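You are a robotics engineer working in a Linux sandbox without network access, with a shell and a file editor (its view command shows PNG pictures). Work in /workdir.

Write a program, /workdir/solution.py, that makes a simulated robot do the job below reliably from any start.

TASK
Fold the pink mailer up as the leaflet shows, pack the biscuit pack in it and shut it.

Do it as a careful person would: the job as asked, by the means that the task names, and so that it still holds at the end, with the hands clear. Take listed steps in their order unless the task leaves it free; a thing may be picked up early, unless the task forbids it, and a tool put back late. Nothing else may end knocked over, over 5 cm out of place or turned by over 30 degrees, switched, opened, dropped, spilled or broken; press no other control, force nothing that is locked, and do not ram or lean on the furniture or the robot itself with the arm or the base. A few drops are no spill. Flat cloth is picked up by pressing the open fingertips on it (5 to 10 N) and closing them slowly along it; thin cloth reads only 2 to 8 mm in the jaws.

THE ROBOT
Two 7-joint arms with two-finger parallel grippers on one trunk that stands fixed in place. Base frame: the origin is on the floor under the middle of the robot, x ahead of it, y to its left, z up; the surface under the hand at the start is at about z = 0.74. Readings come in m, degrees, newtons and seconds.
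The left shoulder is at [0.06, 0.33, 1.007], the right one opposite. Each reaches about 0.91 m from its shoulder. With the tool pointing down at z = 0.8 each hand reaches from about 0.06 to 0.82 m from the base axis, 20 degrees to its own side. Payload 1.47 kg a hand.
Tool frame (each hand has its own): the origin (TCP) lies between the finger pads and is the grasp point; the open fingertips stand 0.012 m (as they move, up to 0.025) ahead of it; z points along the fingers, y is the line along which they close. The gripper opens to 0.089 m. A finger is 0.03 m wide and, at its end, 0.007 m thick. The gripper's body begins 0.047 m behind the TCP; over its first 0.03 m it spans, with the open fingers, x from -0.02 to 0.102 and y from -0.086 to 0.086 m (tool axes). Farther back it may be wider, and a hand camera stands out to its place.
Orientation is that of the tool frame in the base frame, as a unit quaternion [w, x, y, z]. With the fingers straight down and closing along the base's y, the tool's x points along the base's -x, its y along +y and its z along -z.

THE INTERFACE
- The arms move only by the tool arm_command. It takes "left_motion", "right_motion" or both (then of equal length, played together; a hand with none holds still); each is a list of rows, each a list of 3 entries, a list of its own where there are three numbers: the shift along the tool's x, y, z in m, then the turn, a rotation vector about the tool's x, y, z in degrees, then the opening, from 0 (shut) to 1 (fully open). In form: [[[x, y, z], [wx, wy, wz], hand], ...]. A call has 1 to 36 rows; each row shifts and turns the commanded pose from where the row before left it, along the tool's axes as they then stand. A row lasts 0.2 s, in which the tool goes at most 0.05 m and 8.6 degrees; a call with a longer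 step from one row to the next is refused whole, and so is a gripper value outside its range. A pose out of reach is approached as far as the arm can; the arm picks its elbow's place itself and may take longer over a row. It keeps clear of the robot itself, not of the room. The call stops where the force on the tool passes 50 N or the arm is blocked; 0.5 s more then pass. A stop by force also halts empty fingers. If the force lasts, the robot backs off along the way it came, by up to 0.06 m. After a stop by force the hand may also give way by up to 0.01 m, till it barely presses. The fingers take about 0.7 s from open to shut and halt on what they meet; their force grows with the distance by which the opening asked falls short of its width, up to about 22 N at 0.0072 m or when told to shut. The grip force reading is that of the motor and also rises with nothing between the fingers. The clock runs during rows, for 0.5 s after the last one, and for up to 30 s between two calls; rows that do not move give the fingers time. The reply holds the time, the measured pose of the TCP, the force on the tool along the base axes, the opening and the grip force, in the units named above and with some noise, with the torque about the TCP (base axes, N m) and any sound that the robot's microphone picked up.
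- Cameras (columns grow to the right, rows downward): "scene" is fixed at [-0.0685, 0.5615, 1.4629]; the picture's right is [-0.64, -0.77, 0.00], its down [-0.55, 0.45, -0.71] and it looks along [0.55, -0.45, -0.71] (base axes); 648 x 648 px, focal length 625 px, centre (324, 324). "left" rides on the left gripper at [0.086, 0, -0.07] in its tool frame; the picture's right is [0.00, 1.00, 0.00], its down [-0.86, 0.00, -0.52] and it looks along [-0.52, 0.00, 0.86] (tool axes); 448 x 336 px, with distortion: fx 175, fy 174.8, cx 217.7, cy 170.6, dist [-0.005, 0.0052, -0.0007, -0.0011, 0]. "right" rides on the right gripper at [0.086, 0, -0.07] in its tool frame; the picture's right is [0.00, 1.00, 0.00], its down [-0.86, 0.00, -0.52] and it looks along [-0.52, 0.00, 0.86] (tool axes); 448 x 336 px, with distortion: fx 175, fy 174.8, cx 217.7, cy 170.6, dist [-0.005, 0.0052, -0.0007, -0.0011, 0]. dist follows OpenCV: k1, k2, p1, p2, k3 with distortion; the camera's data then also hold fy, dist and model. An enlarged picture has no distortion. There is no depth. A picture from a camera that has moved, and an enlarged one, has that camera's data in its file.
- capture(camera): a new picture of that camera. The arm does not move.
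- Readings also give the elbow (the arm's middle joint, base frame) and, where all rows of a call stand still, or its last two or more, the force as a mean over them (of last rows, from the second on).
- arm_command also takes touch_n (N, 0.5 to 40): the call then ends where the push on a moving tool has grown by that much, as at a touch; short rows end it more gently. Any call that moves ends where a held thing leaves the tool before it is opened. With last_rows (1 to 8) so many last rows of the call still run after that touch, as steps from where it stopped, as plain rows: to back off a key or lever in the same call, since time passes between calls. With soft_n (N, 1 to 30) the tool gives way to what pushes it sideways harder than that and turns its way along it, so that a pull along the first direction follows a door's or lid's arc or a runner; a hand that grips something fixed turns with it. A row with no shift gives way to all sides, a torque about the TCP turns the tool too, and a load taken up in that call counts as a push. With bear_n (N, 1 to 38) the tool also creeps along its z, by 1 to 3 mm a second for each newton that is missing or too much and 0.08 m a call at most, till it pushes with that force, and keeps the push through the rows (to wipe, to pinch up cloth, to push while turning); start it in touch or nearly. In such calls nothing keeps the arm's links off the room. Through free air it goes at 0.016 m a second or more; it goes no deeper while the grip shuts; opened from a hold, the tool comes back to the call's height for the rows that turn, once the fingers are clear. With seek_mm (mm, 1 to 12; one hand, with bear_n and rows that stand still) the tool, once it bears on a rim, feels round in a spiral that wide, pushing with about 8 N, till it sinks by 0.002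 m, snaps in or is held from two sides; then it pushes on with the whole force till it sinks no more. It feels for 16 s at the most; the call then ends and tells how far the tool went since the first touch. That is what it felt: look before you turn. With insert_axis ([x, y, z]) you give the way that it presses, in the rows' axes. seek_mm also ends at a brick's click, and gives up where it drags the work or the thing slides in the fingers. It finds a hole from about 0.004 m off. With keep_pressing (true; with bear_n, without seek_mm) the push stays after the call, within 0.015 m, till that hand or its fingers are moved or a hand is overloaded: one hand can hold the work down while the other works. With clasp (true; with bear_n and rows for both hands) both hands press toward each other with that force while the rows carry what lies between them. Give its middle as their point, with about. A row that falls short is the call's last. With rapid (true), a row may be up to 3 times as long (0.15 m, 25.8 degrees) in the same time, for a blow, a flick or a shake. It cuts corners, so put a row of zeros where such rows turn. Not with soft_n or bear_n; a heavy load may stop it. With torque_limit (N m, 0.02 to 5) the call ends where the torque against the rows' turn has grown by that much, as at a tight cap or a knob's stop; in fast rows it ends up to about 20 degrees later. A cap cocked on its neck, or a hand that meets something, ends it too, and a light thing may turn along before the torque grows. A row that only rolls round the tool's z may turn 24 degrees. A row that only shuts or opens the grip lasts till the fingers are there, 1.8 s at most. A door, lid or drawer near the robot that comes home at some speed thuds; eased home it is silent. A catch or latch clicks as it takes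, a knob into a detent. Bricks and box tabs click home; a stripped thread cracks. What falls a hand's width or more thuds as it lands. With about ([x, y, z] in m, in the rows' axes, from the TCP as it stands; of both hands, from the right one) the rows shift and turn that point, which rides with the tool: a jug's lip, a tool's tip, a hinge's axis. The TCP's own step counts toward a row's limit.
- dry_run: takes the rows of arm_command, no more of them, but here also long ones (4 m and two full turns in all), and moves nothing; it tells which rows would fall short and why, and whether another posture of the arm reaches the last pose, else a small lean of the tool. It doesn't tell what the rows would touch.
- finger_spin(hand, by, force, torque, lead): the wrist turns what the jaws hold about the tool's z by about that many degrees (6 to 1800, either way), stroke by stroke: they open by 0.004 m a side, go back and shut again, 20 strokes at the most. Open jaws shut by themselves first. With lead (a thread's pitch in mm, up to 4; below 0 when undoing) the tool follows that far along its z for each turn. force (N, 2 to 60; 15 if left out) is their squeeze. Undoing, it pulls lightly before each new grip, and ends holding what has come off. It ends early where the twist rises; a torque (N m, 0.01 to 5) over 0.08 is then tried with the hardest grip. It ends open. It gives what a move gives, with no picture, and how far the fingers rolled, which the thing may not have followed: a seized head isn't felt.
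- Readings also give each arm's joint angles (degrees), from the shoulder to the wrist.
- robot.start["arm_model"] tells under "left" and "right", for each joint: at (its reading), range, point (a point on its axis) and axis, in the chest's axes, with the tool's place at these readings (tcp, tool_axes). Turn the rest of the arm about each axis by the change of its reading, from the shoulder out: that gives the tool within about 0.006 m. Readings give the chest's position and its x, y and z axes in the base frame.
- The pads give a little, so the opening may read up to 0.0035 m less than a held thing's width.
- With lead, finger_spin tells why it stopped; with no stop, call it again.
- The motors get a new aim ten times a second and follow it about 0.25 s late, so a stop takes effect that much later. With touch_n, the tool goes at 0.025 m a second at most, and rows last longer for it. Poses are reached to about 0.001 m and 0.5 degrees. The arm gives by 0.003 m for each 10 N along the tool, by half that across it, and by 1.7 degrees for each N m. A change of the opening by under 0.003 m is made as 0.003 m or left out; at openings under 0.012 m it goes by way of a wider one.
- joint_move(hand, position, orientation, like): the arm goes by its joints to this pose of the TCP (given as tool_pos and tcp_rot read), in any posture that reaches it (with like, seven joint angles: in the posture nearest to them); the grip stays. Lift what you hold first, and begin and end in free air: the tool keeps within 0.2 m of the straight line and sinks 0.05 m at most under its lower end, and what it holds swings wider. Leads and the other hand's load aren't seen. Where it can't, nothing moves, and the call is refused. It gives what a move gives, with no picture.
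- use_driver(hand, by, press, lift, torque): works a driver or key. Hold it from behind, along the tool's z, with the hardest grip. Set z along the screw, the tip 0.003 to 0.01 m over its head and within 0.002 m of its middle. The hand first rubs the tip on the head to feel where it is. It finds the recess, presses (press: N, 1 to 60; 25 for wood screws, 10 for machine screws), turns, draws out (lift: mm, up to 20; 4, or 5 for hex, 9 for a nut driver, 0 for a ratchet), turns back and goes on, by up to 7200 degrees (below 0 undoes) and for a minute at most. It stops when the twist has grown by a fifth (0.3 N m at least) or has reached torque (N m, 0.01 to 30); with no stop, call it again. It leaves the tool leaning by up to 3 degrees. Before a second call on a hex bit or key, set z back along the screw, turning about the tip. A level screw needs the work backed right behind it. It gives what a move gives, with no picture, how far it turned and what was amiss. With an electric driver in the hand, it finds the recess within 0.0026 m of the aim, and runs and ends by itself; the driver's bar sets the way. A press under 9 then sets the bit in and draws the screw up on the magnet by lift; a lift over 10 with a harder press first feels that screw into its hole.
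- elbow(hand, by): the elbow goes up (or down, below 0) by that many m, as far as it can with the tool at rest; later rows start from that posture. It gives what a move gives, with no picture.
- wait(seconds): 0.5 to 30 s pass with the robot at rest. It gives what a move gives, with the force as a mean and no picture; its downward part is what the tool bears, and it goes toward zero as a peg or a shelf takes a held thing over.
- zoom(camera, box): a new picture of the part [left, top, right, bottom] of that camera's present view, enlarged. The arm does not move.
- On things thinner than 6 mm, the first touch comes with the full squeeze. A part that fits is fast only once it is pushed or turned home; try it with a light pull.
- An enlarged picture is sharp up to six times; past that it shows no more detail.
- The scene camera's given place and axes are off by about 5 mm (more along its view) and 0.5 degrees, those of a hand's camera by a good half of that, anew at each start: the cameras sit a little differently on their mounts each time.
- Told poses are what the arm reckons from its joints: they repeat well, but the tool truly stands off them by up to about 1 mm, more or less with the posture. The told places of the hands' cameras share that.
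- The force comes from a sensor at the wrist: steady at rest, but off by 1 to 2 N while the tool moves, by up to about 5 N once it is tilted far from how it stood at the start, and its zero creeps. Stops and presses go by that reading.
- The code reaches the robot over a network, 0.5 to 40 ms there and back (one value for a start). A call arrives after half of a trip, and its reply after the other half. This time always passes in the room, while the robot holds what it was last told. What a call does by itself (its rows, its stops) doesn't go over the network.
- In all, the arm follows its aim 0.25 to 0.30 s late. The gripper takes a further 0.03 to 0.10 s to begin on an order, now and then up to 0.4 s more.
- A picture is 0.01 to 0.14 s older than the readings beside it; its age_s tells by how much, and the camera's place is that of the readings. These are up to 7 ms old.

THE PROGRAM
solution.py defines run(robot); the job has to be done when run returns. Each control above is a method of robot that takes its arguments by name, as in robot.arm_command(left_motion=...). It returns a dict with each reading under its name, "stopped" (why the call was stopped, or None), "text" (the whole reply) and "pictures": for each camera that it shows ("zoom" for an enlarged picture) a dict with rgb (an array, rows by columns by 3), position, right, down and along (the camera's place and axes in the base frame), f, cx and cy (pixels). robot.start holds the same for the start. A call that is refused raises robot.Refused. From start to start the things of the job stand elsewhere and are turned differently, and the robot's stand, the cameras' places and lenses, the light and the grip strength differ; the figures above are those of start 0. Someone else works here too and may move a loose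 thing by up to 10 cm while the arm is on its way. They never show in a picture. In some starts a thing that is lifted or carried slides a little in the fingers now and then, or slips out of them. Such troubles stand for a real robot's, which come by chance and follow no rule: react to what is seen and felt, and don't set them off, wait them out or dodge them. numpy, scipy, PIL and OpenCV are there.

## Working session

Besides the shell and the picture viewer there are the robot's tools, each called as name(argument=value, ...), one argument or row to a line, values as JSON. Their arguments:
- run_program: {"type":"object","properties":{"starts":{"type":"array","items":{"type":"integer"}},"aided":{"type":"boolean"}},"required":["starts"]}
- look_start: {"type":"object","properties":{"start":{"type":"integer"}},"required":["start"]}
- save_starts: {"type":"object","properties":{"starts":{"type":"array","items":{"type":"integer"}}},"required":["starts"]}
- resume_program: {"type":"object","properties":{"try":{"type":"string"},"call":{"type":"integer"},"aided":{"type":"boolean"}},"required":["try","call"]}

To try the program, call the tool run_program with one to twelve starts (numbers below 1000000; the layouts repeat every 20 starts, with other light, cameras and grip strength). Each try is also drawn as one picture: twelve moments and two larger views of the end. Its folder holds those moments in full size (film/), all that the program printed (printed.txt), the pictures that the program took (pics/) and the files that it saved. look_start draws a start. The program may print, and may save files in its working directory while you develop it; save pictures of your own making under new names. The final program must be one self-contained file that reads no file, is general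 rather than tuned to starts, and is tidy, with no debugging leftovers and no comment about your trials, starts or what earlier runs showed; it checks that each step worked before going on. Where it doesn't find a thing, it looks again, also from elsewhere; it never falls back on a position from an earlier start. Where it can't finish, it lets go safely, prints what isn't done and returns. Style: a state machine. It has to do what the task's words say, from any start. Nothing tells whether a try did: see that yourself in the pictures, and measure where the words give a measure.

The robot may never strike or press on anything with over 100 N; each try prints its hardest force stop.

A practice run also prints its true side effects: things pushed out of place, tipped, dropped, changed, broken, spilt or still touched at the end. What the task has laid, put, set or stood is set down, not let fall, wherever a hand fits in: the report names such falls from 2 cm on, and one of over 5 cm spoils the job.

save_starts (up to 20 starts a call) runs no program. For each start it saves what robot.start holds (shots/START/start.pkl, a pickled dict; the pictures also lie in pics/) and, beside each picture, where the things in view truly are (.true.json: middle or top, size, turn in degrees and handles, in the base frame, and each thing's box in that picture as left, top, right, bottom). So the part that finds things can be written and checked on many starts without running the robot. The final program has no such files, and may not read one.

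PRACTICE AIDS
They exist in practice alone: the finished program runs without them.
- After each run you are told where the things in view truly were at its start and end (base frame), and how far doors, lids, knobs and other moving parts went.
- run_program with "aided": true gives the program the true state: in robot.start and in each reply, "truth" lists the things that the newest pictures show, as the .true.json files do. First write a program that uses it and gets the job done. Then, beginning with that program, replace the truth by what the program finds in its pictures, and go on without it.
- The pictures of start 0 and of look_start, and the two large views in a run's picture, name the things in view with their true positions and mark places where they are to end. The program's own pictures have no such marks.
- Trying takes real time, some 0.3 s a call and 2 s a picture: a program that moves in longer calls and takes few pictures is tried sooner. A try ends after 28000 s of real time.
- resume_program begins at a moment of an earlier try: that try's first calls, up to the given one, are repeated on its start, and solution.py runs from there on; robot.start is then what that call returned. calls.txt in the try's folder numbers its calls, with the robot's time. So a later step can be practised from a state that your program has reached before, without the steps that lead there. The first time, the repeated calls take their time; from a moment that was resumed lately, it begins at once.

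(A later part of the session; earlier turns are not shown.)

```bash
cd /workdir && cat src/p1.py src/p3.py src/dev.py
```

```text
"""Fold the pink mailer as its leaflet shows, put the biscuit pack in and shut the lid.

Lengths are millimetres, angles degrees, forces newtons. The mailer's own frame has its origin on
the table under the middle of the base, with u toward the lid, v to the left and z up. Level
directions are given as bearings in that frame: 0 toward the lid, 90 to the left.
"""
import re
from collections import Counter, namedtuple

import cv2
import numpy as np
from scipy.optimize import least_squares
from scipy.spatial.distance import cdist
from scipy.spatial.transform import Rotation

X, Y, Z = np.eye(3)
SIDE = {'left': 1, 'right': -1}
OTHER = {'left': 'right', 'right': 'left'}
CAMERAS = ('left', 'right', 'scene')
TABLE = 740.0
CARD = 3.0
SPAN = 88.8


class Setback(Exception):
    """A step did not go as planned."""


# ---------------------------------------------------------------- geometry

def cos_sin(angle):
    return np.cos(np.radians(angle)), np.sin(np.radians(angle))


def bearing(angle):
    return np.array([*cos_sin(angle), 0.0])


def turn(axis, angle):
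    return cv2.Rodrigues(np.asarray(axis, float) * np.radians(angle))[0]


def turn_between(start, end):
    """Rotation vector, in the axes of start, that leads from one orientation to another."""
    return np.degrees(Rotation.from_matrix(start.T @ end).as_rotvec())


def tool_axes(camera, lean=0, toward=0):
    """Fingers down, the hand's camera on one bearing and the wrist leaning toward another."""
    return turn(bearing(toward + 90), lean) @ turn(Z, camera) @ np.diag([1.0, -1.0, -1.0])


def finger_reach(opening):
    """How far the fingertips stand ahead of the TCP; they swing on 55 mm links."""
    return np.sqrt(55 ** 2 - (SPAN / 2 * opening - 9.5) ** 2) - 30.45


Step = namedtuple('Step', 'point axes opening rows', defaults=(None, None, None, 1))
STILL = Step(rows=2)


# ---------------------------------------------------------------- the mailer

Panel = namedtuple('Panel', 'parent hinge axis outline')


def cut_blank():
    """The panels of the flat blank, each after the one that it is hinged to."""
    def mirror(points, u, v):
        return [(u * a, v * b) for a, b in points]

    def both(half, u, v):
        return half + mirror(half[::-1], u, v)

    notch = [(-105.2 + 11 * s, 11 * c) for c, s in map(cos_sin, (0, 30, 60, 80))]
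    corner = [(231 + 22 * s, 55 + 22 * c) for c, s in map(cos_sin, (0, 22, 45, 68, 90))]
    ear = [(55.5, 90), (55.5, 133), (59.5, 137.4), (87, 137.4), (101.3, 112.6), (102.7, 90)]
    wing = [(108, 82), (109.2, 89), (112.5, 96.3), (118, 103), (127.2, 111.2), (138.3, 118.8),
            (150.5, 125.3), (184.1, 125.3), (199.6, 82)]
    outer = both([(53.7, 93.2), (53.7, 146.4)], -1, 1)
    top = both([(49.7, 146.4), (49.7, 153.1)], -1, 1)
    inner = both([(49.6, 153.1), (46.7, 202.8), (37, 202.8), (37, 205.1), (17, 205.1), (17, 202.8)], -1, 1)
    panels = {
        'base': Panel(None, None, None, both([(-52.5, 93.2), (52.5, 93.2)], 1, -1)),
        'front': Panel('base', (-52.5, 0), Y, both([(-52.5, 90), (-105.2, 90)] + notch, 1, -1)),
        'back': Panel('base', (52.5, 0), -Y, both([(52.5, 90), (105.6, 90)], 1, -1)),
        'lid': Panel('back', (105.6, 0), -Y, both([(105.6, 82), (207.2, 82)], 1, -1)),
        'tuck': Panel('lid', (207.2, 0), -Y, both([(207.2, 77)] + corner, 1, -1))}
    for side, s in SIDE.items():
        for name, parent, v, outline in (
                ('front ear', 'front', 90, mirror(ear, -1, 1)), ('back ear', 'back', 90, ear),
                ('wing', 'lid', 82, wing), ('outer', 'base', 93.2, outer),
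                ('top', f'{side} outer', 146.4, top), ('inner', f'{side} top', 153.1, inner)):
            panels[f'{side} {name}'] = Panel(parent, (0, s * v), s * X, mirror(outline, 1, s))
    return panels


PANELS = cut_blank()
NAMES = list(PANELS)
CREASES = NAMES[1:]
SLOTS = [[(16.4 * u, 83.6 * v), (38.1 * u, 83.6 * v), (38.1 * u, 88.7 * v), (16.4 * u, 88.7 * v)]
         for u in (1, -1) for v in (1, -1)]


def fold(angles):
    """Rotation and shift of every panel for these crease angles; the others lie flat."""
    places = {'base': (np.eye(3), np.zeros(3))}
    for name, panel in PANELS.items():
        if panel.parent:
            axes, shift = places[panel.parent]
            bend = turn(panel.axis, angles.get(name, 0))
            hinge = np.array([*panel.hinge, CARD / 2])
            places[name] = axes @ bend, shift + axes @ (hinge - bend @ hinge)
    return places


def folded(panel, point, angles):
    """Where a point of the flat blank gets to, and the normal of its panel's outer face."""
    axes, shift = fold(angles)[panel]
    return axes @ point + shift, -axes[:, 2]


def side_angles(side, outer, top, inner):
    return {f'{side} outer': outer, f'{side} top': top, f'{side} inner': inner}


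class Mailer:
    """Where the mailer lies and how far each crease is folded."""

    def __init__(self, x, y, heading):
        self.angles = {name: 0.0 for name in PANELS if name != 'base'}
        self.put(x, y, heading)

    def put(self, x, y, heading):
        self.origin, self.heading, self.axes = np.array([x, y, TABLE]), heading, turn(Z, heading)

    def to_base(self, points):
        return self.origin + np.asarray(points, float) @ self.axes.T

    def from_base(self, points):
        return (points - self.origin) @ self.axes

    def corners(self):
        return self.to_base([axes @ (u, v, 0) + shift for name, (axes, shift) in fold(self.angles).items()
                             for u, v in PANELS[name].outline])

    def aim(self, camera, lean=0, toward=0):
        return self.axes @ tool_axes(camera, lean, toward)

    def tip(self, point, axes, opening=0, finger=None, out=0, rows=1):
        """The step that brings the middle between the fingertips to a point.

        With finger, it is the tip of the finger on that bearing, out millimetres behind its pad.
        """
        side = 0 if finger is None else np.sign(axes[:, 1] @ self.axes @ bearing(finger))
        offset = [0, side * (SPAN / 2 * opening + out), finger_reach(opening)]
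        return Step(self.to_base(point) - axes @ offset, axes, opening, rows)

    def touch(self, panel, u, v, axes, angles):
        """The step in which the shut fingers meet a panel's outer face, folded to these angles."""
        point, normal = folded(panel, (u, v, 0), angles)
        x, y, z = -axes.T @ self.axes @ normal
        bulk = max(14.5 * abs(x) + 6.5 * abs(y), 8 * abs(x) + 13.5 * abs(y) - 10 * z)
        return self.tip(point + normal * bulk, axes)


# ---------------------------------------------------------------- the arms

class Arms:
    """Moves the hands through steps that are given in the base frame."""

    def __init__(self, robot):
        self.robot = robot
        self.reading = robot.start
        self.model = robot.start['arm_model']
        self.chest = np.array(robot.start['chest position']) * 1000
        self.chest_axes = np.array(robot.start['chest axes']).T
        self.goal = {}
        self.clicks = 0
        self.loaded = False
        for hand in SIDE:
            self.settle(hand, min(1.0, self.width(hand) / SPAN))

    def point(self, hand):
        return np.array(self.reading[f'{hand}_tool_pos']) * 1000

    def axes(self, hand):
        w, *xyz = self.reading[f'{hand}_tcp_rot']
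        return Rotation.from_quat([*xyz, w]).as_matrix()

    def force(self, hand):
        return np.array(self.reading[f'{hand}_contact_force'])

    def width(self, hand):
        return self.reading[f'{hand}_width'] * 1000

    def shoulder(self, hand):
        return self.chest + self.chest_axes @ self.model[hand]['point'][0] * 1000

    def give(self, hand):
        """How far the hand yields to each newton that pushes it up: the arm swings outward too."""
        outward = (self.point(hand) - self.shoulder(hand)) * [1, 1, 0]
        return 0.27 * outward / np.linalg.norm(outward) + 0.5 * Z

    def settle(self, hand, opening):
        """Take the measured pose as the commanded one, as the robot does after a stop."""
        self.goal[hand] = Step(self.point(hand), self.axes(hand), opening)

    def shifted(self, hand, shift, rows=1):
        return Step(self.goal[hand].point + shift, rows=rows)

    def wait(self, seconds):
        self.reading = self.robot.wait(seconds=seconds)

    def track(self, hand, steps, speed, spin):
        """One pose for each row of 0.2 s along the steps."""
        poses, last = [], self.goal[hand]
        for step in steps:
            step = Step(*(old if new is None else new for old, new in zip(last, step)))
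            shift, twist = step.point - last.point, turn_between(last.axes, step.axes)
            seconds = max(np.linalg.norm(shift) / speed, np.linalg.norm(twist) / spin)
            count = max(step.rows, int(np.ceil(seconds / 0.2 - 1e-6)))
            poses += [Step(last.point + shift * part, last.axes @ turn(twist, part),
                           last.opening + (step.opening - last.opening) * part)
                      for part in np.arange(1, count + 1) / count]
            last = step
        return poses

    def move(self, hand, *steps, speed=200, spin=40):
        self.move_both({hand: steps}, speed, spin)

    def move_both(self, paths, speed=200, spin=40):
        """Play the paths together; a stop by force or a pose out of reach is a setback.

        The robot also stops where card that touched both fingers comes free. That is no mishap,
        so both hands take up their poses again and go on.
        """
        tracks = {hand: self.track(hand, steps, speed, spin) for hand, steps in paths.items()}
        for _ in range(12):
            count = min(36, max(map(len, tracks.values())))
            if not count:
                return
            poses = {hand: tracks.get(hand, []) for hand in SIDE}
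            poses = {hand: (row + [(row or [self.goal[hand]])[-1]] * count)[:count] for hand, row in poses.items()}
            stop = self.play({hand: poses[hand] for hand in tracks})
            if not stop:
                self.check_reached(tracks)
                tracks = {hand: track[count:] for hand, track in tracks.items()}
                continue
            row = re.search(r'row (\d+)', stop)
            done = min(count, int(row[1])) - 1 if row else count - 1
            for hand in SIDE:
                self.settle(hand, poses[hand][done].opening)
            if self.loaded or 'left the tool' not in stop:
                raise Setback(stop)
            tracks = {hand: self.track(hand, [poses[hand][done]._replace(rows=3)], speed, spin)
                      + tracks.get(hand, [])[done + 1:] for hand in SIDE}
        raise Setback('the move was stopped again and again')

    def feel(self, hand, step, speed):
        """Go slowly toward a pose; tells whether something stopped the hand on the way."""
        stop = self.play({hand: self.track(hand, [step], speed, 40)}, touch_n=6)
        if stop:
            for each in SIDE:
                self.settle(each, self.goal[each].opening)
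        return bool(stop)

    def play(self, tracks, **options):
        for hand, poses in tracks.items():
            rows = options[f'{hand}_motion'] = []
            for last, pose in zip([self.goal[hand], *poses], poses):
                rows.append([(last.axes.T @ (pose.point - last.point) / 1000).tolist(),
                             turn_between(last.axes, pose.axes).tolist(), float(np.clip(pose.opening, 0, 1))])
        self.reading = self.robot.arm_command(**options)
        self.goal.update({hand: poses[-1] for hand, poses in tracks.items()})
        self.clicks += ' '.join(re.findall(r'^heard.*', self.reading['text'], re.M)).count('click')
        return self.reading['stopped']

    def check_reached(self, hands):
        worst = 0
        for hand in hands:
            miss = np.linalg.norm(self.point(hand) - self.goal[hand].point) - 1.2 * np.linalg.norm(self.force(hand))
            worst = max(worst, miss)
            if miss > 2:
                self.settle(hand, self.goal[hand].opening)
        if worst > 8:
            raise Setback('a hand fell short of its place')

    def forward(self, hand, joints):
        model, axes, shift = self.model[hand], np.eye(3), np.zeros(3)
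        for point, axis, at, joint in zip(model['point'], model['axis'], model['at'], joints):
            bend = turn(axis, joint - at)
            axes, shift = axes @ bend, shift + axes @ (point - bend @ point)
        return (self.chest + self.chest_axes @ (axes @ model['tcp'] + shift) * 1000,
                self.chest_axes @ axes @ np.transpose(model['tool_axes']))

    def posture(self, hand, step, seed=None):
        """Joint angles for a pose with the elbow up, the forearm unrolled and the limits far off."""
        low, high = np.transpose(self.model[hand]['range'])
        x, y, _ = step.point - self.shoulder(hand)
        swivel = self.model[hand]['axis'][0][2] * np.degrees(np.arctan2(y, x))

        def misfit(joints):
            point, axes = self.forward(hand, joints)
            return np.r_[point - step.point, 5 * turn_between(axes, step.axes), 0.02 * joints[2], 0.005 * joints[4],
                         0.03 * np.maximum(0, np.maximum(low + 20 - joints, joints - high + 20))]

        seeds = [[swivel, 20, 0, 120, 0, pitch, roll] for pitch in (50, -45) for roll in (-120, 0, 120)]
        fits = [least_squares(misfit, joints, bounds=(low, high), max_nfev=30)
                for joints in (seeds if seed is None else [seed])]
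        return min(fits, key=lambda fit: fit.cost).x

    def swing(self, hand, step, work=None):
        """Go through free air by the joints, into the posture that suits the work to follow, and come to rest."""
        like = self.posture(hand, step, work and self.posture(hand, work))
        *xyz, w = Rotation.from_matrix(step.axes).as_quat().tolist()
        self.reading = self.robot.joint_move(hand=hand, position=(step.point / 1000).tolist(),
                                             orientation=[w, *xyz], like=like.tolist())
        self.goal[hand] = Step(step.point, step.axes, self.goal[hand].opening)
        if self.reading['stopped']:
            for each in SIDE:
                self.settle(each, self.goal[each].opening)
            raise Setback(self.reading['stopped'])
        self.move(hand, Step(opening=step.opening))




# ================================================================ dev
import pickle, builtins, traceback
np.set_printoptions(precision=1, suppress=True, linewidth=200)
_log = open('log.txt', 'w')
def print(*a):
    _log.write(' '.join(str(x) for x in a).replace('[ ', '[').replace('  ', ' ') + '\n'); _log.flush()
TN = {'front wall': 'front', 'back wall': 'back', 'lid': 'lid', 'tuck flap': 'tuck'}
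for _s in SIDE:
    TN.update({f'{_s} front ear': f'{_s} front ear', f'{_s} back ear': f'{_s} back ear', f'{_s} lid wing': f'{_s} wing',
               f'{_s} outer wall': f'{_s} outer', f'{_s} wall top': f'{_s} top', f'{_s} inner wall': f'{_s} inner'})
def ab(n): return ''.join(w[0] for w in n.split()).upper()
class Spy:
    def __init__(s, robot):
        s.r = robot; s.Refused = robot.Refused; s.start = dict(robot.start); s.n = 0; s.now = {}; s.T = {}; s.ang = {}; s.clock = 0
        if 'arm_model' not in s.start:
            st = pickle.load(open('/workdir/shots/19/start.pkl', 'rb')); s.start['arm_model'] = st['arm_model']
        s.note(robot.start); s.last = robot.start
    def note(s, r):
        t = r.get('truth')
        if t:
            t = t['things'] if isinstance(t, dict) else t
            s.now = {x['name'].replace('pink mailer ', ''): x for x in t}; s.T.update(s.now)
            s.ang.update({TN[n]: x['now'] for n, x in s.now.items() if n in TN and 'now' in x})
        if 'clock' in r: s.clock = r['clock']; s.last = r
    def __getattr__(s, name):
        def call(**kw):
            r = getattr(s.r, name)(**kw); s.n += 1; s.note(r)
            if r.get('stopped'): print('  STOP', s.n, r['stopped'][:110])
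            h = re.findall(r'^heard.*', r.get('text', ''), re.M)
            if h: print('  ', s.n, *h)
            if name == 'joint_move' and VERBOSE: print('  jm', kw['hand'][0], np.round(kw['like']).astype(int), np.round(np.array(r[kw['hand'] + '_joint angles']) - kw['like']).astype(int))
            if name == 'arm_command' and VERBOSE:
                o = []
                for h in SIDE:
                    if h + '_motion' in kw:
                        f = np.array(r[h + '_contact_force']); q = np.array(r[h + '_joint angles'])
                        if np.linalg.norm(f) > 1.5 or abs(q[2]) > 25: o += [h[0], (JOB.mailer.axes.T @ f) if JOB.mailer else f, 'w%.1f' % (r[h + '_width'] * 1000)] + ([q.astype(int)] if abs(q[2]) > 25 else [])
                if o: print('  ', s.n, *o)
            if name in ('zoom', 'capture'):
                pic = r['pictures']['zoom' if name == 'zoom' else kw['camera']]
                m = JOB.mailer
                pickle.dump(dict(pic=pic, cam=kw['camera'], now=getattr(s, 'now', {}), T=dict(s.T), ang=dict(s.ang), state=STATE[0], tag=TAG[0], reading={k: v for k, v in s.last.items() if k.startswith(('left', 'right'))},
                                 belief=(m.origin.copy(), m.heading, dict(m.angles)) if m else None), open('v%03d.pkl' % s.n, 'wb'))
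            return r
        return call
    def pose(s):
        m = s.T['pink mailer']; return m['centre'][0] * 1000, m['centre'][1] * 1000, (m['yaw'] + 90 + 180) % 360 - 180
STATE = [None]; TAG = [None]; VERBOSE = 0
def show(spy):
    m = spy.T.get('pink mailer')
    return ('%.0f %.0f %.0f t%s ' % (*spy.pose(), m['tilt']) if m else '') + ' '.join('%s=%.0f' % (ab(n), a) for n, a in sorted(spy.ang.items()) if abs(a - SHOWN.get(n, 0)) > 1.5 and not SHOWN.update({n: a}))
SHOWN = {}
LASTFIT = [None]
_holds = Fit.support
def _h(self): LASTFIT[0] = self; return _holds(self)
Fit.support = _h
class LogEyes(Eyes):
    def err(s, m, creases=(), got=None):
        r = s.robot; f = LASTFIT[0]; ev = '%.0f/%.0f' % tuple(f.evidence().sum((1, 2))) if f else ''
        if 'pink mailer' not in r.T: return '%.0f %.0f %.0f %s ' % (*m.origin[:2], m.heading, ev) + ' '.join('%s=%.0f%s' % (ab(c), m.angles[c], '?' * bool(got and np.isnan(got[c]))) for c in creases)
        x, y, h = r.pose(); e = np.r_[-m.from_base(np.array([x, y, TABLE]))[:2], m.heading - h]
        return '%.0f %.0f %.0f e%s %s ' % (x, y, h, e, ev) + ' '.join('%s=%.0f%+.0f%s' % (ab(c), r.ang.get(c, 0), m.angles[c] - r.ang.get(c, 0), '?' * bool(got and np.isnan(got[c]))) for c in creases)
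    def search(s, m, creases):
        ok = Eyes.search(s, m, creases); print('  search', ok, s.robot.n, s.err(m, sorted(creases))); return ok
    def calibrate(s, m, views):
        Eyes.calibrate(s, m, views); print('  calib', s.err(m))
    def measure(s, m, hands, creases):
        TAG[0] = (s.robot.n, tuple(creases))
        try: got = Eyes.measure(s, m, hands, creases)
        except Setback: print('  BAD look', s.robot.n, s.err(m, creases)); raise
        finally: TAG[0] = None
        print('  look', s.robot.n, s.err(m, creases, got)); return got
    def find_pack(s, camera, floor=TABLE, near=None):
        p = Eyes.find_pack(s, camera, floor, near); t = s.robot.T.get('biscuit pack'); o = ''
        if t: o = 'true %s %.0f' % (np.array(t['centre']) * 1000, t['yaw']) + (' e%s %.0f' % (p.centre[:2] - np.array(t['centre'][:2]) * 1000, (p.along - t['yaw'] + 90) % 180 - 90) if p else '')
        print('  pack', s.robot.n, camera, p and '%s %.0f %.2f' % (JOB.mailer.from_base(p.centre)[:2], p.along, p.likeness), o); return p
def _wrap(name):
    f = getattr(Job, name)
    def g(self, *a):
        STATE[0] = (name, *a); print('==', name, *a, 'call', self.robot.n, 't=%.0f' % self.robot.clock)
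        if self.mailer: pickle.dump(dict(state=STATE[0], mailer=vars(self.mailer), holding={h: (n, [tuple(x) for x in w]) for h, (n, w) in self.holding.items()}, goal={h: tuple(g) for h, g in self.arms.goal.items()}, level=self.level, work=self.work_place, carried=self.carried, loose=self.loose, clicks=self.arms.clicks, n=self.robot.n, T=self.robot.T, ang=self.robot.ang, model=self.arms.model, eyes={k: v for k, v in vars(self.eyes).items() if k not in ('robot', 'arms')}), open('s%03d.pkl' % self.robot.n, 'wb'))
        if STOP_AT and STOP_AT(STATE[0], self): raise SystemExit
        return f(self, *a)
    setattr(Job, name, g)
for _n in 'survey crease_back crease_front fold_front fold_back carry fold_ear square_back raise_side roll_side fold_wing fold_tuck pack check_pack shut press_lid'.split(): _wrap(_n)
STOP_AT = None; RESUME = None; HOOK = None
def run(robot):
    global JOB
    st = pickle.load(open(RESUME, 'rb')) if RESUME else None
    if st and 'left_tool_pos' not in robot.start: robot.start = {**robot.start, **robot.arm_command(left_motion=[[[0, 0, 0], [0, 0, 0], float(st['goal']['left'][2])]])}; st['n'] += 1
    if st: robot.start = {**robot.start, 'pictures': {}}
    spy = Spy(robot); JOB = job = Job(spy); state = ('survey',)
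    job.eyes = LogEyes.__new__(LogEyes); job.eyes.__init__(spy, job.arms) if 'pictures' in spy.start and not st else vars(job.eyes).update(robot=spy, arms=job.arms)
    if st:
        job.mailer = Mailer(0, 0, 0); vars(job.mailer).update(st['mailer']); state = st['state']; spy.n = st['n']; spy.T = {**st['T'], **spy.T}; spy.ang = {**st['ang'], **spy.ang}
        job.holding = {h: (n, [Step(*x) for x in w]) for h, (n, w) in st['holding'].items()}; job.arms.goal = {h: Step(*g) for h, g in st['goal'].items()}
        job.level = st.get('level'); job.work_place = st.get('work'); job.carried = st.get('carried'); job.loose = st.get('loose', set()); job.arms.clicks = st.get('clicks', 0); job.arms.model = st['model']; vars(job.eyes).update(st['eyes'])
    try:
        if HOOK: state = HOOK(job) or state
        job.run(state, lost=not st)
    except SystemExit: pass
    except Exception: print(traceback.format_exc())
    print('end t=%.0f' % spy.clock, show(spy))
def stepwise(job, hand):
    """log true angles after every step of this hand's moves"""
    mv = job.arms.move
    def move(h, *steps, **kw):
        if h != hand or len(steps) < 4: return mv(h, *steps, **kw)
        for st in steps:
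            mv(h, st, **kw); job.robot.capture(camera='scene'); m = job.mailer
            print('    tip', m.from_base(job.arms.point(h) + job.arms.goal[h].axes[:, 2] * finger_reach(0)), 'w%.0f' % job.arms.width(h), *[(m.axes.T @ job.arms.force(x)).round() for x in SIDE], show(job.robot))
    job.arms.move = move

def rowwise(job, hand, when):
    """play row by row and log both hands"""
    pl = job.arms.play
    def play(tracks, **k):
        if not when(): return pl(tracks, **k)
        for i in range(len(next(iter(tracks.values())))):
            stop = pl({h: t[i:i + 1] for h, t in tracks.items()}, **k); a = job.arms; m = job.mailer
            print('   row', i, *[x for h in SIDE for x in (h[0], m.axes.T @ (a.point(h) - a.goal[h].point), (m.axes.T @ a.force(h)).round(), np.round(a.reading[h + '_joint angles']).astype(int))])
            if stop: return stop
    job.arms.play = play
```

```bash
cd /workdir && cat src/p2.py
```

```text
# ---------------------------------------------------------------- pictures

def rim_points(panel, outline, sense=1):
    """Points every 6 mm along an outline, with the directions that lead away from the pink."""
    corners = np.array(outline, np.float32)
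    sense *= np.sign(cv2.contourArea(corners, True))
    for start, line in zip(corners, np.roll(corners, -1, 0) - corners):
        length = np.linalg.norm(line)
        count = round(length / 6)
        for part in range(count):
            yield (NAMES.index(panel), *(start + line * (part + 0.5) / count), 0,
                   sense * line[1] / length, -sense * line[0] / length, 0)


def chart_blank():
    """Which panel each spot of the flat blank belongs to, in half millimetres."""
    chart = np.full((760, 860), -1, np.int8)
    for index, outline in [*enumerate(panel.outline for panel in PANELS.values()), *((-1, slot) for slot in SLOTS)]:
        cv2.fillPoly(chart, [np.round((np.array(outline)[:, ::-1] + [215, 120]) * 2).astype(int)], index)
    return chart


def panel_at(u, v):
    return CHART[np.clip(2 * u + 240.5, 0, 759).astype(int), np.clip(2 * v + 430.5, 0, 859).astype(int)]


CHART = chart_blank()
CARD_RIMS = [*(row for name, panel in PANELS.items() for row in rim_points(name, panel.outline)),
             *(row for slot in SLOTS for row in rim_points('base', slot, -1))]
PRINT_RIMS = [row for radius, sense in ((25.9, -1), (11.9, 1)) for row in rim_points(
    'lid', [(156.6, 46.3) + radius * bearing(a)[:2] for a in np.linspace(0, 360, round(radius), False)], sense)]
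RIM_PANEL, RIM, RIM_OUTWARD = np.split(np.array(CARD_RIMS + PRINT_RIMS), [1, 4], 1)
RIM_PANEL = RIM_PANEL.ravel().astype(int)
RIM_PRINTED = np.arange(len(RIM)) >= len(CARD_RIMS)
RIM_CUT = panel_at(*(RIM + RIM_OUTWARD).T[:2]) < 0
Edges = namedtuple('Edges', 'index flat pixels outward length depth')


class Picture:
    """An undistorted picture, its camera, and the edges in it at which pink ends."""

    def __init__(self, camera, data):
        self.camera, self.rgb = camera, data['rgb'].astype(np.float32)
        self.place = np.array(data['position']) * 1000
        self.axes = np.transpose([data['right'], data['down'], data['along']])
        self.f, self.centre = data['f'], np.array([data['cx'], data['cy']]) - 0.5
        self.size = np.array(self.rgb.shape[1::-1])
        pink = cv2.GaussianBlur(self.rgb @ np.float32([0.5, -1, 0.5]), (0, 0), 1)
        light = cv2.GaussianBlur(self.rgb.mean(2), (0, 0), 4) + 25
        self.pink = pink / light
        self.fall = -np.dstack(np.gradient(pink)[::-1]) / light[..., None]
        colour = cv2.GaussianBlur(self.rgb[..., 0] - self.rgb[..., 1:].min(2), (0, 0), 2) / light
        self.coloured = np.clip((colour - 0.12) / 0.12, 0.2, 1)
        if camera in SIDE:
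            own_hand = np.arange(self.size[1]) > self.centre[1] + 0.72 * self.f
            self.coloured[own_hand] = 0
        self.maps = {}

    def pose(self, seat):
        """The camera's true place and axes, given its seat: a shift and a turn off the told ones."""
        return self.place + self.axes @ seat[:3], self.axes @ turn(seat[3:], 1)

    def project(self, seen):
        return seen[..., :2] / np.maximum(seen[..., 2:], 1) * self.f + self.centre

    def rays(self, pixels):
        return np.c_[(pixels - self.centre) / self.f, np.ones(len(pixels))]

    def in_the_open(self, pixels):
        """Near 1 on card or wood, low where the black and white robot may be in the way."""
        return self.coloured[tuple(np.clip(pixels + 0.5, 0, self.size - 1).astype(int).T[::-1])]

    def match(self, pixels, outward, slack):
        """How clearly pink ends within slack pixels of these places, in about these directions."""
        if slack not in self.maps:
            fall = -np.dstack(np.gradient(np.clip(self.pink, 0.03, 0.19))[::-1])
            steep = np.linalg.norm(fall, axis=2)
            clear = np.clip((steep - 0.008) / 0.014, 0, 1)
            disc = cv2.getStructuringElement(cv2.MORPH_ELLIPSE, (2 * slack + 1,) * 2)
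            self.maps[slack] = np.pad([
                cv2.dilate(cv2.blur(clear * (fall @ np.float32(cos_sin(15 * k)) > 0.95 * steep), (3, 3)), disc)
                for k in range(24)], ((0, 0), (1, 1), (1, 1)))
        x, y = np.moveaxis(np.clip(pixels + 1.5, 0, self.size + 1).astype(int), -1, 0)
        way = np.round(np.arctan2(outward[..., 1], outward[..., 0]) * 12 / np.pi).astype(int) % 24
        return self.maps[slack][way, y, x]

    def nearest_edge(self, pixels, outward, slack):
        """How far along these directions pink really ends, and how clearly it does."""
        steps = np.arange(-slack - 1, slack + 1.1, 0.5)
        spots = (pixels[:, None] + steps[:, None] * outward[:, None]).astype(np.float32)
        fall = cv2.remap(self.fall, spots, None, cv2.INTER_LINEAR)
        along = (fall * outward[:, None]).sum(2)
        left, middle, right = along[:, :-2], along[:, 1:-1], along[:, 2:]
        peak = (middle >= left) & (middle > right) & (middle > 0.85 * np.linalg.norm(fall, axis=2)[:, 1:-1])
        clear = np.clip((middle - 0.01) / 0.015, 0, 1) * peak
        best = np.arange(len(pixels)), np.argmax(clear * np.exp(-(steps[1:-1] / slack) ** 2), 1)
        finer = 0.25 * (left - right)[best] / np.minimum((left + right - 2 * middle)[best], -1e-9)
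        return steps[1:-1][best[1]] + np.clip(finer, -0.25, 0.25), clear[best]


# ---------------------------------------------------------------- fitting the mailer to pictures

SWEEPS = {'front': (-4, 125, 3), 'back': (-3, 120, 1.5), 'lid': (-50, 97, 1.5), 'tuck': (-12, 125, 3),
          'ear': (-36, 130, 4), 'wing': (-16, 130, 4), 'outer': (-2, 97, 2), 'top': (0, 100, 3), 'inner': (0, 110, 4)}


def branch(crease):
    """The panels that move with a crease."""
    return [crease] + [name for child in CREASES if PANELS[child].parent == crease for name in branch(child)]


def leeway(place, creases, seat):
    """How far the mailer's place, its creases and the cameras' seats may stray in a fit."""
    return {'x': place, 'y': place, 'heading': place / 3, 'rock': 0.2, 'roll': 0.5,
            **{crease: 8 if crease in creases else 1 for crease in CREASES},
            **{(camera, k): seat if k < 3 else seat / 8 for camera in CAMERAS for k in range(6)}}


class Fit:
    """The mailer's place and crease angles, and the cameras' seats, that explain some pictures.

    A half folded blank can also rock on its back crease, so that it lies on its lid end,
    and a box that is held by one wall can roll a little onto either side.
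    """

    def __init__(self, pictures, mailer, seats):
        self.pictures = pictures
        x, y, _ = mailer.origin
        self.state = dict(x=x, y=y, heading=mailer.heading, rock=0, roll=0, **mailer.angles)
        self.state.update({(camera, k): seats[camera][k] for camera in CAMERAS for k in range(6)})

    @staticmethod
    def seat(state, camera):
        return np.array([state[camera, k] for k in range(6)])

    def frames(self, state):
        """Per picture, the rotations and shifts that take the flat panels into the camera's frame."""
        bends, shifts = map(np.array, zip(*fold(state).values()))
        tilt, level = turn([state['roll'], state['rock'], 0], 1), turn(Z, state['heading'])
        origin = [state['x'], state['y'], TABLE + 93 * abs(tilt[2, 1])] + level @ (52.5 * (X - tilt[:, 0]))
        frames = []
        for picture in self.pictures:
            place, axes = picture.pose(self.seat(state, picture.camera))
            whole = axes.T @ level @ tilt
            frames.append((whole @ bends, shifts @ whole.T + (origin - place) @ axes))
        return frames

    @staticmethod
    def seen(frame, index, flat):
        axes, shifts = frame
        return np.einsum('nij,nj->ni', axes[RIM_PANEL[index]], flat) + shifts[RIM_PANEL[index]]

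    def edges(self, picture, frame, margin=3):
        """The rim points in sight at which pink should end: at the room, a cut edge or the print."""
        axes, shifts = frame
        eye = -np.einsum('pji,pj->pi', axes, shifts) - CARD / 2 * Z
        facing = np.sign(eye[RIM_PANEL, 2])[:, None] * Z
        index, flat = np.arange(len(RIM)), RIM + CARD / 2 * (Z + facing)
        seen = self.seen(frame, index, flat)
        pixels = picture.project(seen)
        keep = ((seen[:, 2] > 50) & np.all((pixels > margin) & (pixels < picture.size - 1 - margin), 1)
                & ~(RIM_PRINTED & (facing[:, 2] > 0)))
        index, flat, pixels, depth, facing = index[keep], flat[keep], pixels[keep], seen[keep, 2], facing[keep]
        along, out, through = (picture.project(self.seen(frame, index, flat + way)) - pixels for way in (
            np.cross(Z, RIM_OUTWARD[index]), RIM_OUTWARD[index], -CARD * facing))
        length = 6 * np.linalg.norm(along, axis=1)
        outward = along[:, ::-1] * [6, -6] / (length[:, None] + 1e-9)
        outward *= np.sign((outward * out).sum(1))[:, None]
        cut = RIM_CUT[index] & ((through * outward).sum(1) > 1.8)
        near = Edges(index, flat, pixels, outward, np.minimum(length, 9), depth)
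        far = near._replace(flat=flat - CARD * facing, pixels=pixels + through, outward=-outward)
        edges = Edges(*(np.r_[a, b[cut]] for a, b in zip(near, far)))

        def first_hit(pixels):
            rays = picture.rays(pixels) @ axes
            reach, panels = -eye[:, 2:] / (rays[..., 2] + 1e-12), np.arange(len(PANELS))[:, None]
            hit = panel_at(eye[:, :1] + reach * rays[..., 0], eye[:, 1:2] + reach * rays[..., 1]) == panels
            return np.where(hit & (reach > 0) & (RIM_PANEL[edges.index] != panels), reach, np.inf).min(0)

        inside, outside = first_hit(edges.pixels - 2 * edges.outward), first_hit(edges.pixels + 2 * edges.outward)
        count = len(index)
        keep = (np.minimum(inside, outside) > edges.depth - 1) & np.r_[
            cut | RIM_PRINTED[index] | np.isinf(outside[:count]), np.isfinite(inside[count:])]
        edges = Edges(*(part[keep] for part in edges))
        crowd = np.maximum(0, 1 - cdist(edges.pixels, edges.pixels) / 9) * (edges.outward @ edges.outward.T > 0.8)
        return edges._replace(length=edges.length / np.maximum(1, crowd @ edges.length / 9))

    def score(self, state):
        """The length of rim that the pictures confirm, less some for rim that they refute."""
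        total = 0
        for picture, frame in zip(self.pictures, self.frames(state)):
            edges = self.edges(picture, frame)
            match = picture.match(edges.pixels, edges.outward, 2)
            total += edges.length @ (match - np.maximum(0, 0.6 - match) * picture.in_the_open(edges.pixels))
        return total

    def choose(self, changes):
        """Take on the best of some changes to the state, if any is for the better."""
        self.state = max(({**self.state, **change} for change in [{}, *changes]), key=self.score)

    def slide(self, reach, swing, step, slack):
        """Shift and turn the whole mailer to where most of its rims meet edges; tells how far that was."""
        s = self.state
        grid = np.arange(-reach, reach + 1, step)
        shifts = np.array([(s['x'] + x, s['y'] + y, 0) for x in grid for y in grid])
        twists = np.linspace(-swing, swing, 2 * round(2.5 * swing / step) + 1)
        scores = np.zeros((len(twists), len(shifts)))
        for picture, frame in zip(self.pictures, self.frames(s)):
            edges = self.edges(picture, frame, -2 * reach)
            place, axes = picture.pose(self.seat(s, picture.camera))
            points = self.seen(frame, edges.index, edges.flat) @ axes.T + place - [s['x'], s['y'], 0]
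            beyond = edges.outward @ axes[:, :2].T
            for row, twist in zip(scores, twists):
                pixels = picture.project((shifts - place)[:, None] @ axes + points @ turn(Z, twist).T @ axes)
                row += picture.match(pixels, beyond @ turn(Z, twist).T @ axes, slack) @ edges.length
        n, k = np.unravel_index(scores.argmax(), scores.shape)
        self.state = {**s, 'x': shifts[k, 0], 'y': shifts[k, 1], 'heading': s['heading'] + twists[n]}
        return np.linalg.norm([*shifts[k, :2] - [s['x'], s['y']], 2 * twists[n]])

    def sweep(self, creases, seat):
        """Try each crease through its whole range, beginning from the expected and from other shapes."""
        start, results = self.state, []
        chained = [c for c in creases if PANELS[c].parent in creases or len(set(branch(c)) & set(creases)) > 1]
        for guess in [{}] + [dict.fromkeys(chained, angle) for angle in (0, 45) if chained]:
            self.state = {**start, **guess}
            for _ in range(2):
                for crease in sorted(creases, key=CREASES.index):
                    angles = np.arange(*SWEEPS[crease.split()[-1]])
                    self.choose({crease: angle} for angle in angles)
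                    if crease == 'back':
                        self.choose({'back': a, 'rock': rock} for a in angles[(angles > 0) & (angles < 40)]
                                    for rock in (0, a))
                self.refine(leeway(4, creases, seat), (4, 3, 2))
            results.append(self.state)
        self.state = max(results, key=lambda state: self.score(state) + 15 * (state is results[0]))

    def refine(self, spread, slacks=(5, 3, 2, 2)):
        """Draw the rims onto the nearest edges; spread tells how far each unknown may plausibly stray."""
        names, sigma = list(spread), np.array(list(spread.values()))
        start = np.array([self.state[name] for name in names])
        change = np.zeros(len(names))

        def state_at(change):
            return {**self.state, **dict(zip(names, start + sigma * change))}

        for slack in slacks:
            frames = self.frames(state_at(change))
            found = [self.edges(*pair) for pair in zip(self.pictures, frames)]
            found = [(n, edges) for n, edges in enumerate(found) if len(edges.index)]
            if not found:
                return

            def offsets(frames):
                return np.concatenate([((self.pictures[n].project(self.seen(frames[n], e.index, e.flat)) - e.pixels)
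                                        * e.outward).sum(1) for n, e in found])

            slopes = np.transpose([offsets(self.frames(state_at(change + 1e-3 * unit))) * 1e3
                                   for unit in np.eye(len(names))])
            gaps, clear = np.hstack([self.pictures[n].nearest_edge(e.pixels, e.outward, slack) for n, e in found])
            noise = np.concatenate([np.hypot(0.6, 0.5 * self.pictures[n].f / e.depth) for n, e in found])
            trust = clear * np.concatenate([e.length for _, e in found]) / 24 / noise ** 2
            step = np.zeros(len(names))
            for _ in range(5):
                weights = trust / (1 + ((gaps - slopes @ step) / (0.4 * slack * noise)) ** 2)
                step = np.linalg.solve(slopes.T * weights @ slopes + np.eye(len(names)),
                                       slopes.T @ (weights * gaps) - change)
            change += step
        self.state = state_at(change)

    def evidence(self):
        """Per picture and panel, the length of rim that is confirmed and the length that is refuted."""
        lengths = np.zeros((2, len(self.pictures), len(PANELS)))
        for n, (picture, frame) in enumerate(zip(self.pictures, self.frames(self.state))):
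            edges = self.edges(picture, frame)
            if len(edges.index):
                gaps, clear = picture.nearest_edge(edges.pixels, edges.outward, 2)
                found = (abs(gaps) < np.hypot(1, picture.f / edges.depth)) & (clear > 0.3)
                for row, share in zip(lengths, (found, ~found * picture.in_the_open(edges.pixels))):
                    np.add.at(row[n], RIM_PANEL[edges.index], edges.length * share)
        return lengths

    def support(self):
        """How well the pictures bear the fit out; one in which the mailer is hidden does not count."""
        confirmed, refuted = self.evidence().sum(2)
        return np.maximum(0, confirmed - 1.6 * refuted).sum()

    def confirmed(self, creases):
        """The angles of these creases; not a number for one whose panels are not seen to be there."""
        lengths, angles = self.evidence().sum(1), {}
        for crease in creases:
            confirmed, refuted = lengths[:, [NAMES.index(name) for name in branch(crease)]].sum(1)
            angles[crease] = self.state[crease] if confirmed > 15 + 0.7 * refuted else np.nan
        return angles

    def tell(self, mailer):
        mailer.put(self.state['x'], self.state['y'], self.state['heading'])
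        mailer.angles.update({crease: self.state[crease] for crease in CREASES})


# ---------------------------------------------------------------- the pack

def draw_pack():
    """Points on the pack and their pinkness: a pink, a brown and a green ring, and a green label."""
    along, across = (grid.ravel() for grid in np.mgrid[-60:61:3, -21:22:3])
    ring = [np.hypot(along - middle, across) for middle in (-39, 0, 39)]
    label = (along > 8) & (along < 31)
    pink = np.select([label, *((radius > 5) & (radius < 17) for radius in ring)], [-1.1, 1, 0.2, -0.9])
    return np.c_[along, across, np.where(label, 21, 13)], pink


PACK_POINTS, PACK_PATTERN = draw_pack()
Pack = namedtuple('Pack', 'centre along likeness')


def pack_likeness(pink):
    """Correlation of sampled pinkness with the pack's, over its whole length and over each end."""
    total = 0
    for part in (abs(PACK_POINTS[:, 0]) < 65, PACK_POINTS[:, 0] < 0, PACK_POINTS[:, 0] >= 0):
        pattern = PACK_PATTERN[part] - PACK_PATTERN[part].mean()
        total += pink[:, part] @ pattern / part.sum() / pattern.std() / np.hypot(pink[:, part].std(1), 0.02)
    return total / 3


def match_pack(picture, seat, floor):
    """The best match for the pack, lying level on a height, round the green patches of a picture."""
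    place, axes = picture.pose(seat)
    _, _, stats, middles = cv2.connectedComponentsWithStats((picture.pink < -0.13).astype(np.uint8))
    best = Pack(None, None, 0)

    def match(centre, reach, step, bearings):
        grid = np.arange(-reach, reach + 0.1, step)
        found = []
        for along in bearings:
            centres = centre(along) + np.array([(x, y, 0) for x in grid for y in grid])
            pixels = picture.project((centres[:, None] + PACK_POINTS @ turn(Z, along).T - place) @ axes)
            pink = np.clip(cv2.remap(picture.pink, pixels.astype(np.float32), None, cv2.INTER_LINEAR), -0.3, 0.3)
            likeness = pack_likeness(pink)
            found.append(Pack(centres[likeness.argmax()], along, likeness.max()))
        return max(found, key=lambda pack: pack.likeness)

    for patch in 1 + np.argsort(-stats[1:, cv2.CC_STAT_AREA])[:4]:
        ray = axes @ picture.rays(middles[patch][None])[0]
        green = place + ray * (floor + 17 - place[2]) / min(ray[2], -0.1) - 17 * Z
        rough = match(lambda along: green - 29 * bearing(along), 12, 4, range(0, 360, 10))
        fine = match(lambda along: rough.centre, 4, 1, rough.along + np.arange(-10, 11))
        best = max(best, fine, key=lambda pack: pack.likeness)
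    return best


# ---------------------------------------------------------------- the eyes

class Eyes:
    """Takes pictures, and keeps the knowledge of the mailer and of the cameras' seats up to date."""

    def __init__(self, robot, arms):
        self.robot, self.arms = robot, arms
        self.seats = {camera: np.zeros(6) for camera in CAMERAS}
        self.lenses = {}
        for camera, data in robot.start['pictures'].items():
            place, axes = np.array(data['position']) * 1000, np.transpose([data['right'], data['down'], data['along']])
            if camera in SIDE:
                place, axes = (place - arms.point(camera)) @ arms.axes(camera), arms.axes(camera).T @ axes
            self.lenses[camera] = place, axes, data['f'], (data['cx'], data['cy']), data['rgb'].shape[1::-1]

    def view(self, camera, points=None):
        """An enlarged picture of the part of the view that holds these points, or of all of it."""
        place, axes, f, centre, size = self.lenses[camera]
        box = whole = np.r_[0, 0, size]
        if points is not None:
            if camera in SIDE:
                points = (points - self.arms.point(camera)) @ self.arms.axes(camera)
            seen = (points - place) @ axes
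            pixels = seen[:, :2] / np.maximum(seen[:, 2:], 1) * f + centre
            box = np.clip(np.r_[pixels.min(0) - 25, pixels.max(0) + 25], 0, [*size, *size])
        box = box if min(box[2:] - box[:2]) > 60 else whole
        return Picture(camera, self.robot.zoom(camera=camera, box=box.astype(int).tolist())['pictures']['zoom'])

    def search(self, mailer, creases):
        """Look for the mailer with all cameras, near its last place and then far round it."""
        pictures = [self.view(camera) for camera in CAMERAS]
        for reach in (24, 240):
            fit = Fit(pictures, mailer, self.seats)
            fit.slide(reach, 60, 12, 6)
            fit.refine(leeway(15, (), 1), (8, 6, 4))
            fit.sweep(creases, 3)
            if fit.support() > 300:
                fit.tell(mailer)
                return True
        return False

    def calibrate(self, mailer, pictures):
        """Learn from pictures of the flat blank, taken from all round, how the cameras really sit."""
        fit = Fit(pictures, mailer, dict.fromkeys(CAMERAS, np.zeros(6)))
        fit.refine({**leeway(10, (), 4), **dict.fromkeys([*CREASES, 'roll'], 0.2)}, (8, 8, 6, 6, 5, 5))
        confirmed, refuted = fit.evidence().sum(2)
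        if np.any((confirmed < refuted + 100) & [picture.camera in SIDE for picture in pictures]):
            raise Setback('the views of the blank do not agree')
        self.seats = {camera: fit.seat(fit.state, camera) for camera in CAMERAS}
        fit.tell(mailer)

    def measure(self, mailer, cameras, creases):
        """Find the mailer's exact place and the angles of some creases."""
        pictures = [self.view(camera, mailer.corners()) for camera in cameras]
        fits = [Fit(pictures, mailer, self.seats) for _ in range(2)]
        if fits[1].slide(12, 6, 3, 2) < 4:
            del fits[1]
        for fit in fits:
            fit.refine(leeway(4, (), 0.4), (6, 4, 3))
            fit.sweep(creases, 0.4)
        fit = max(fits, key=lambda fit: fit.score(fit.state))
        if fit.support() < 150:
            raise Setback('the mailer is not as it was expected')
        fit.tell(mailer)
        return fit.confirmed(creases)

    def find_pack(self, camera, floor=TABLE, near=None):
        """The pack as one camera sees it, or None."""
        around = None if near is None else near + 90 * np.array([X, -X, Y, -Y])
        pack = match_pack(self.view(camera, around), self.seats[camera], floor)
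        return pack if pack.likeness > 0.62 else None
```

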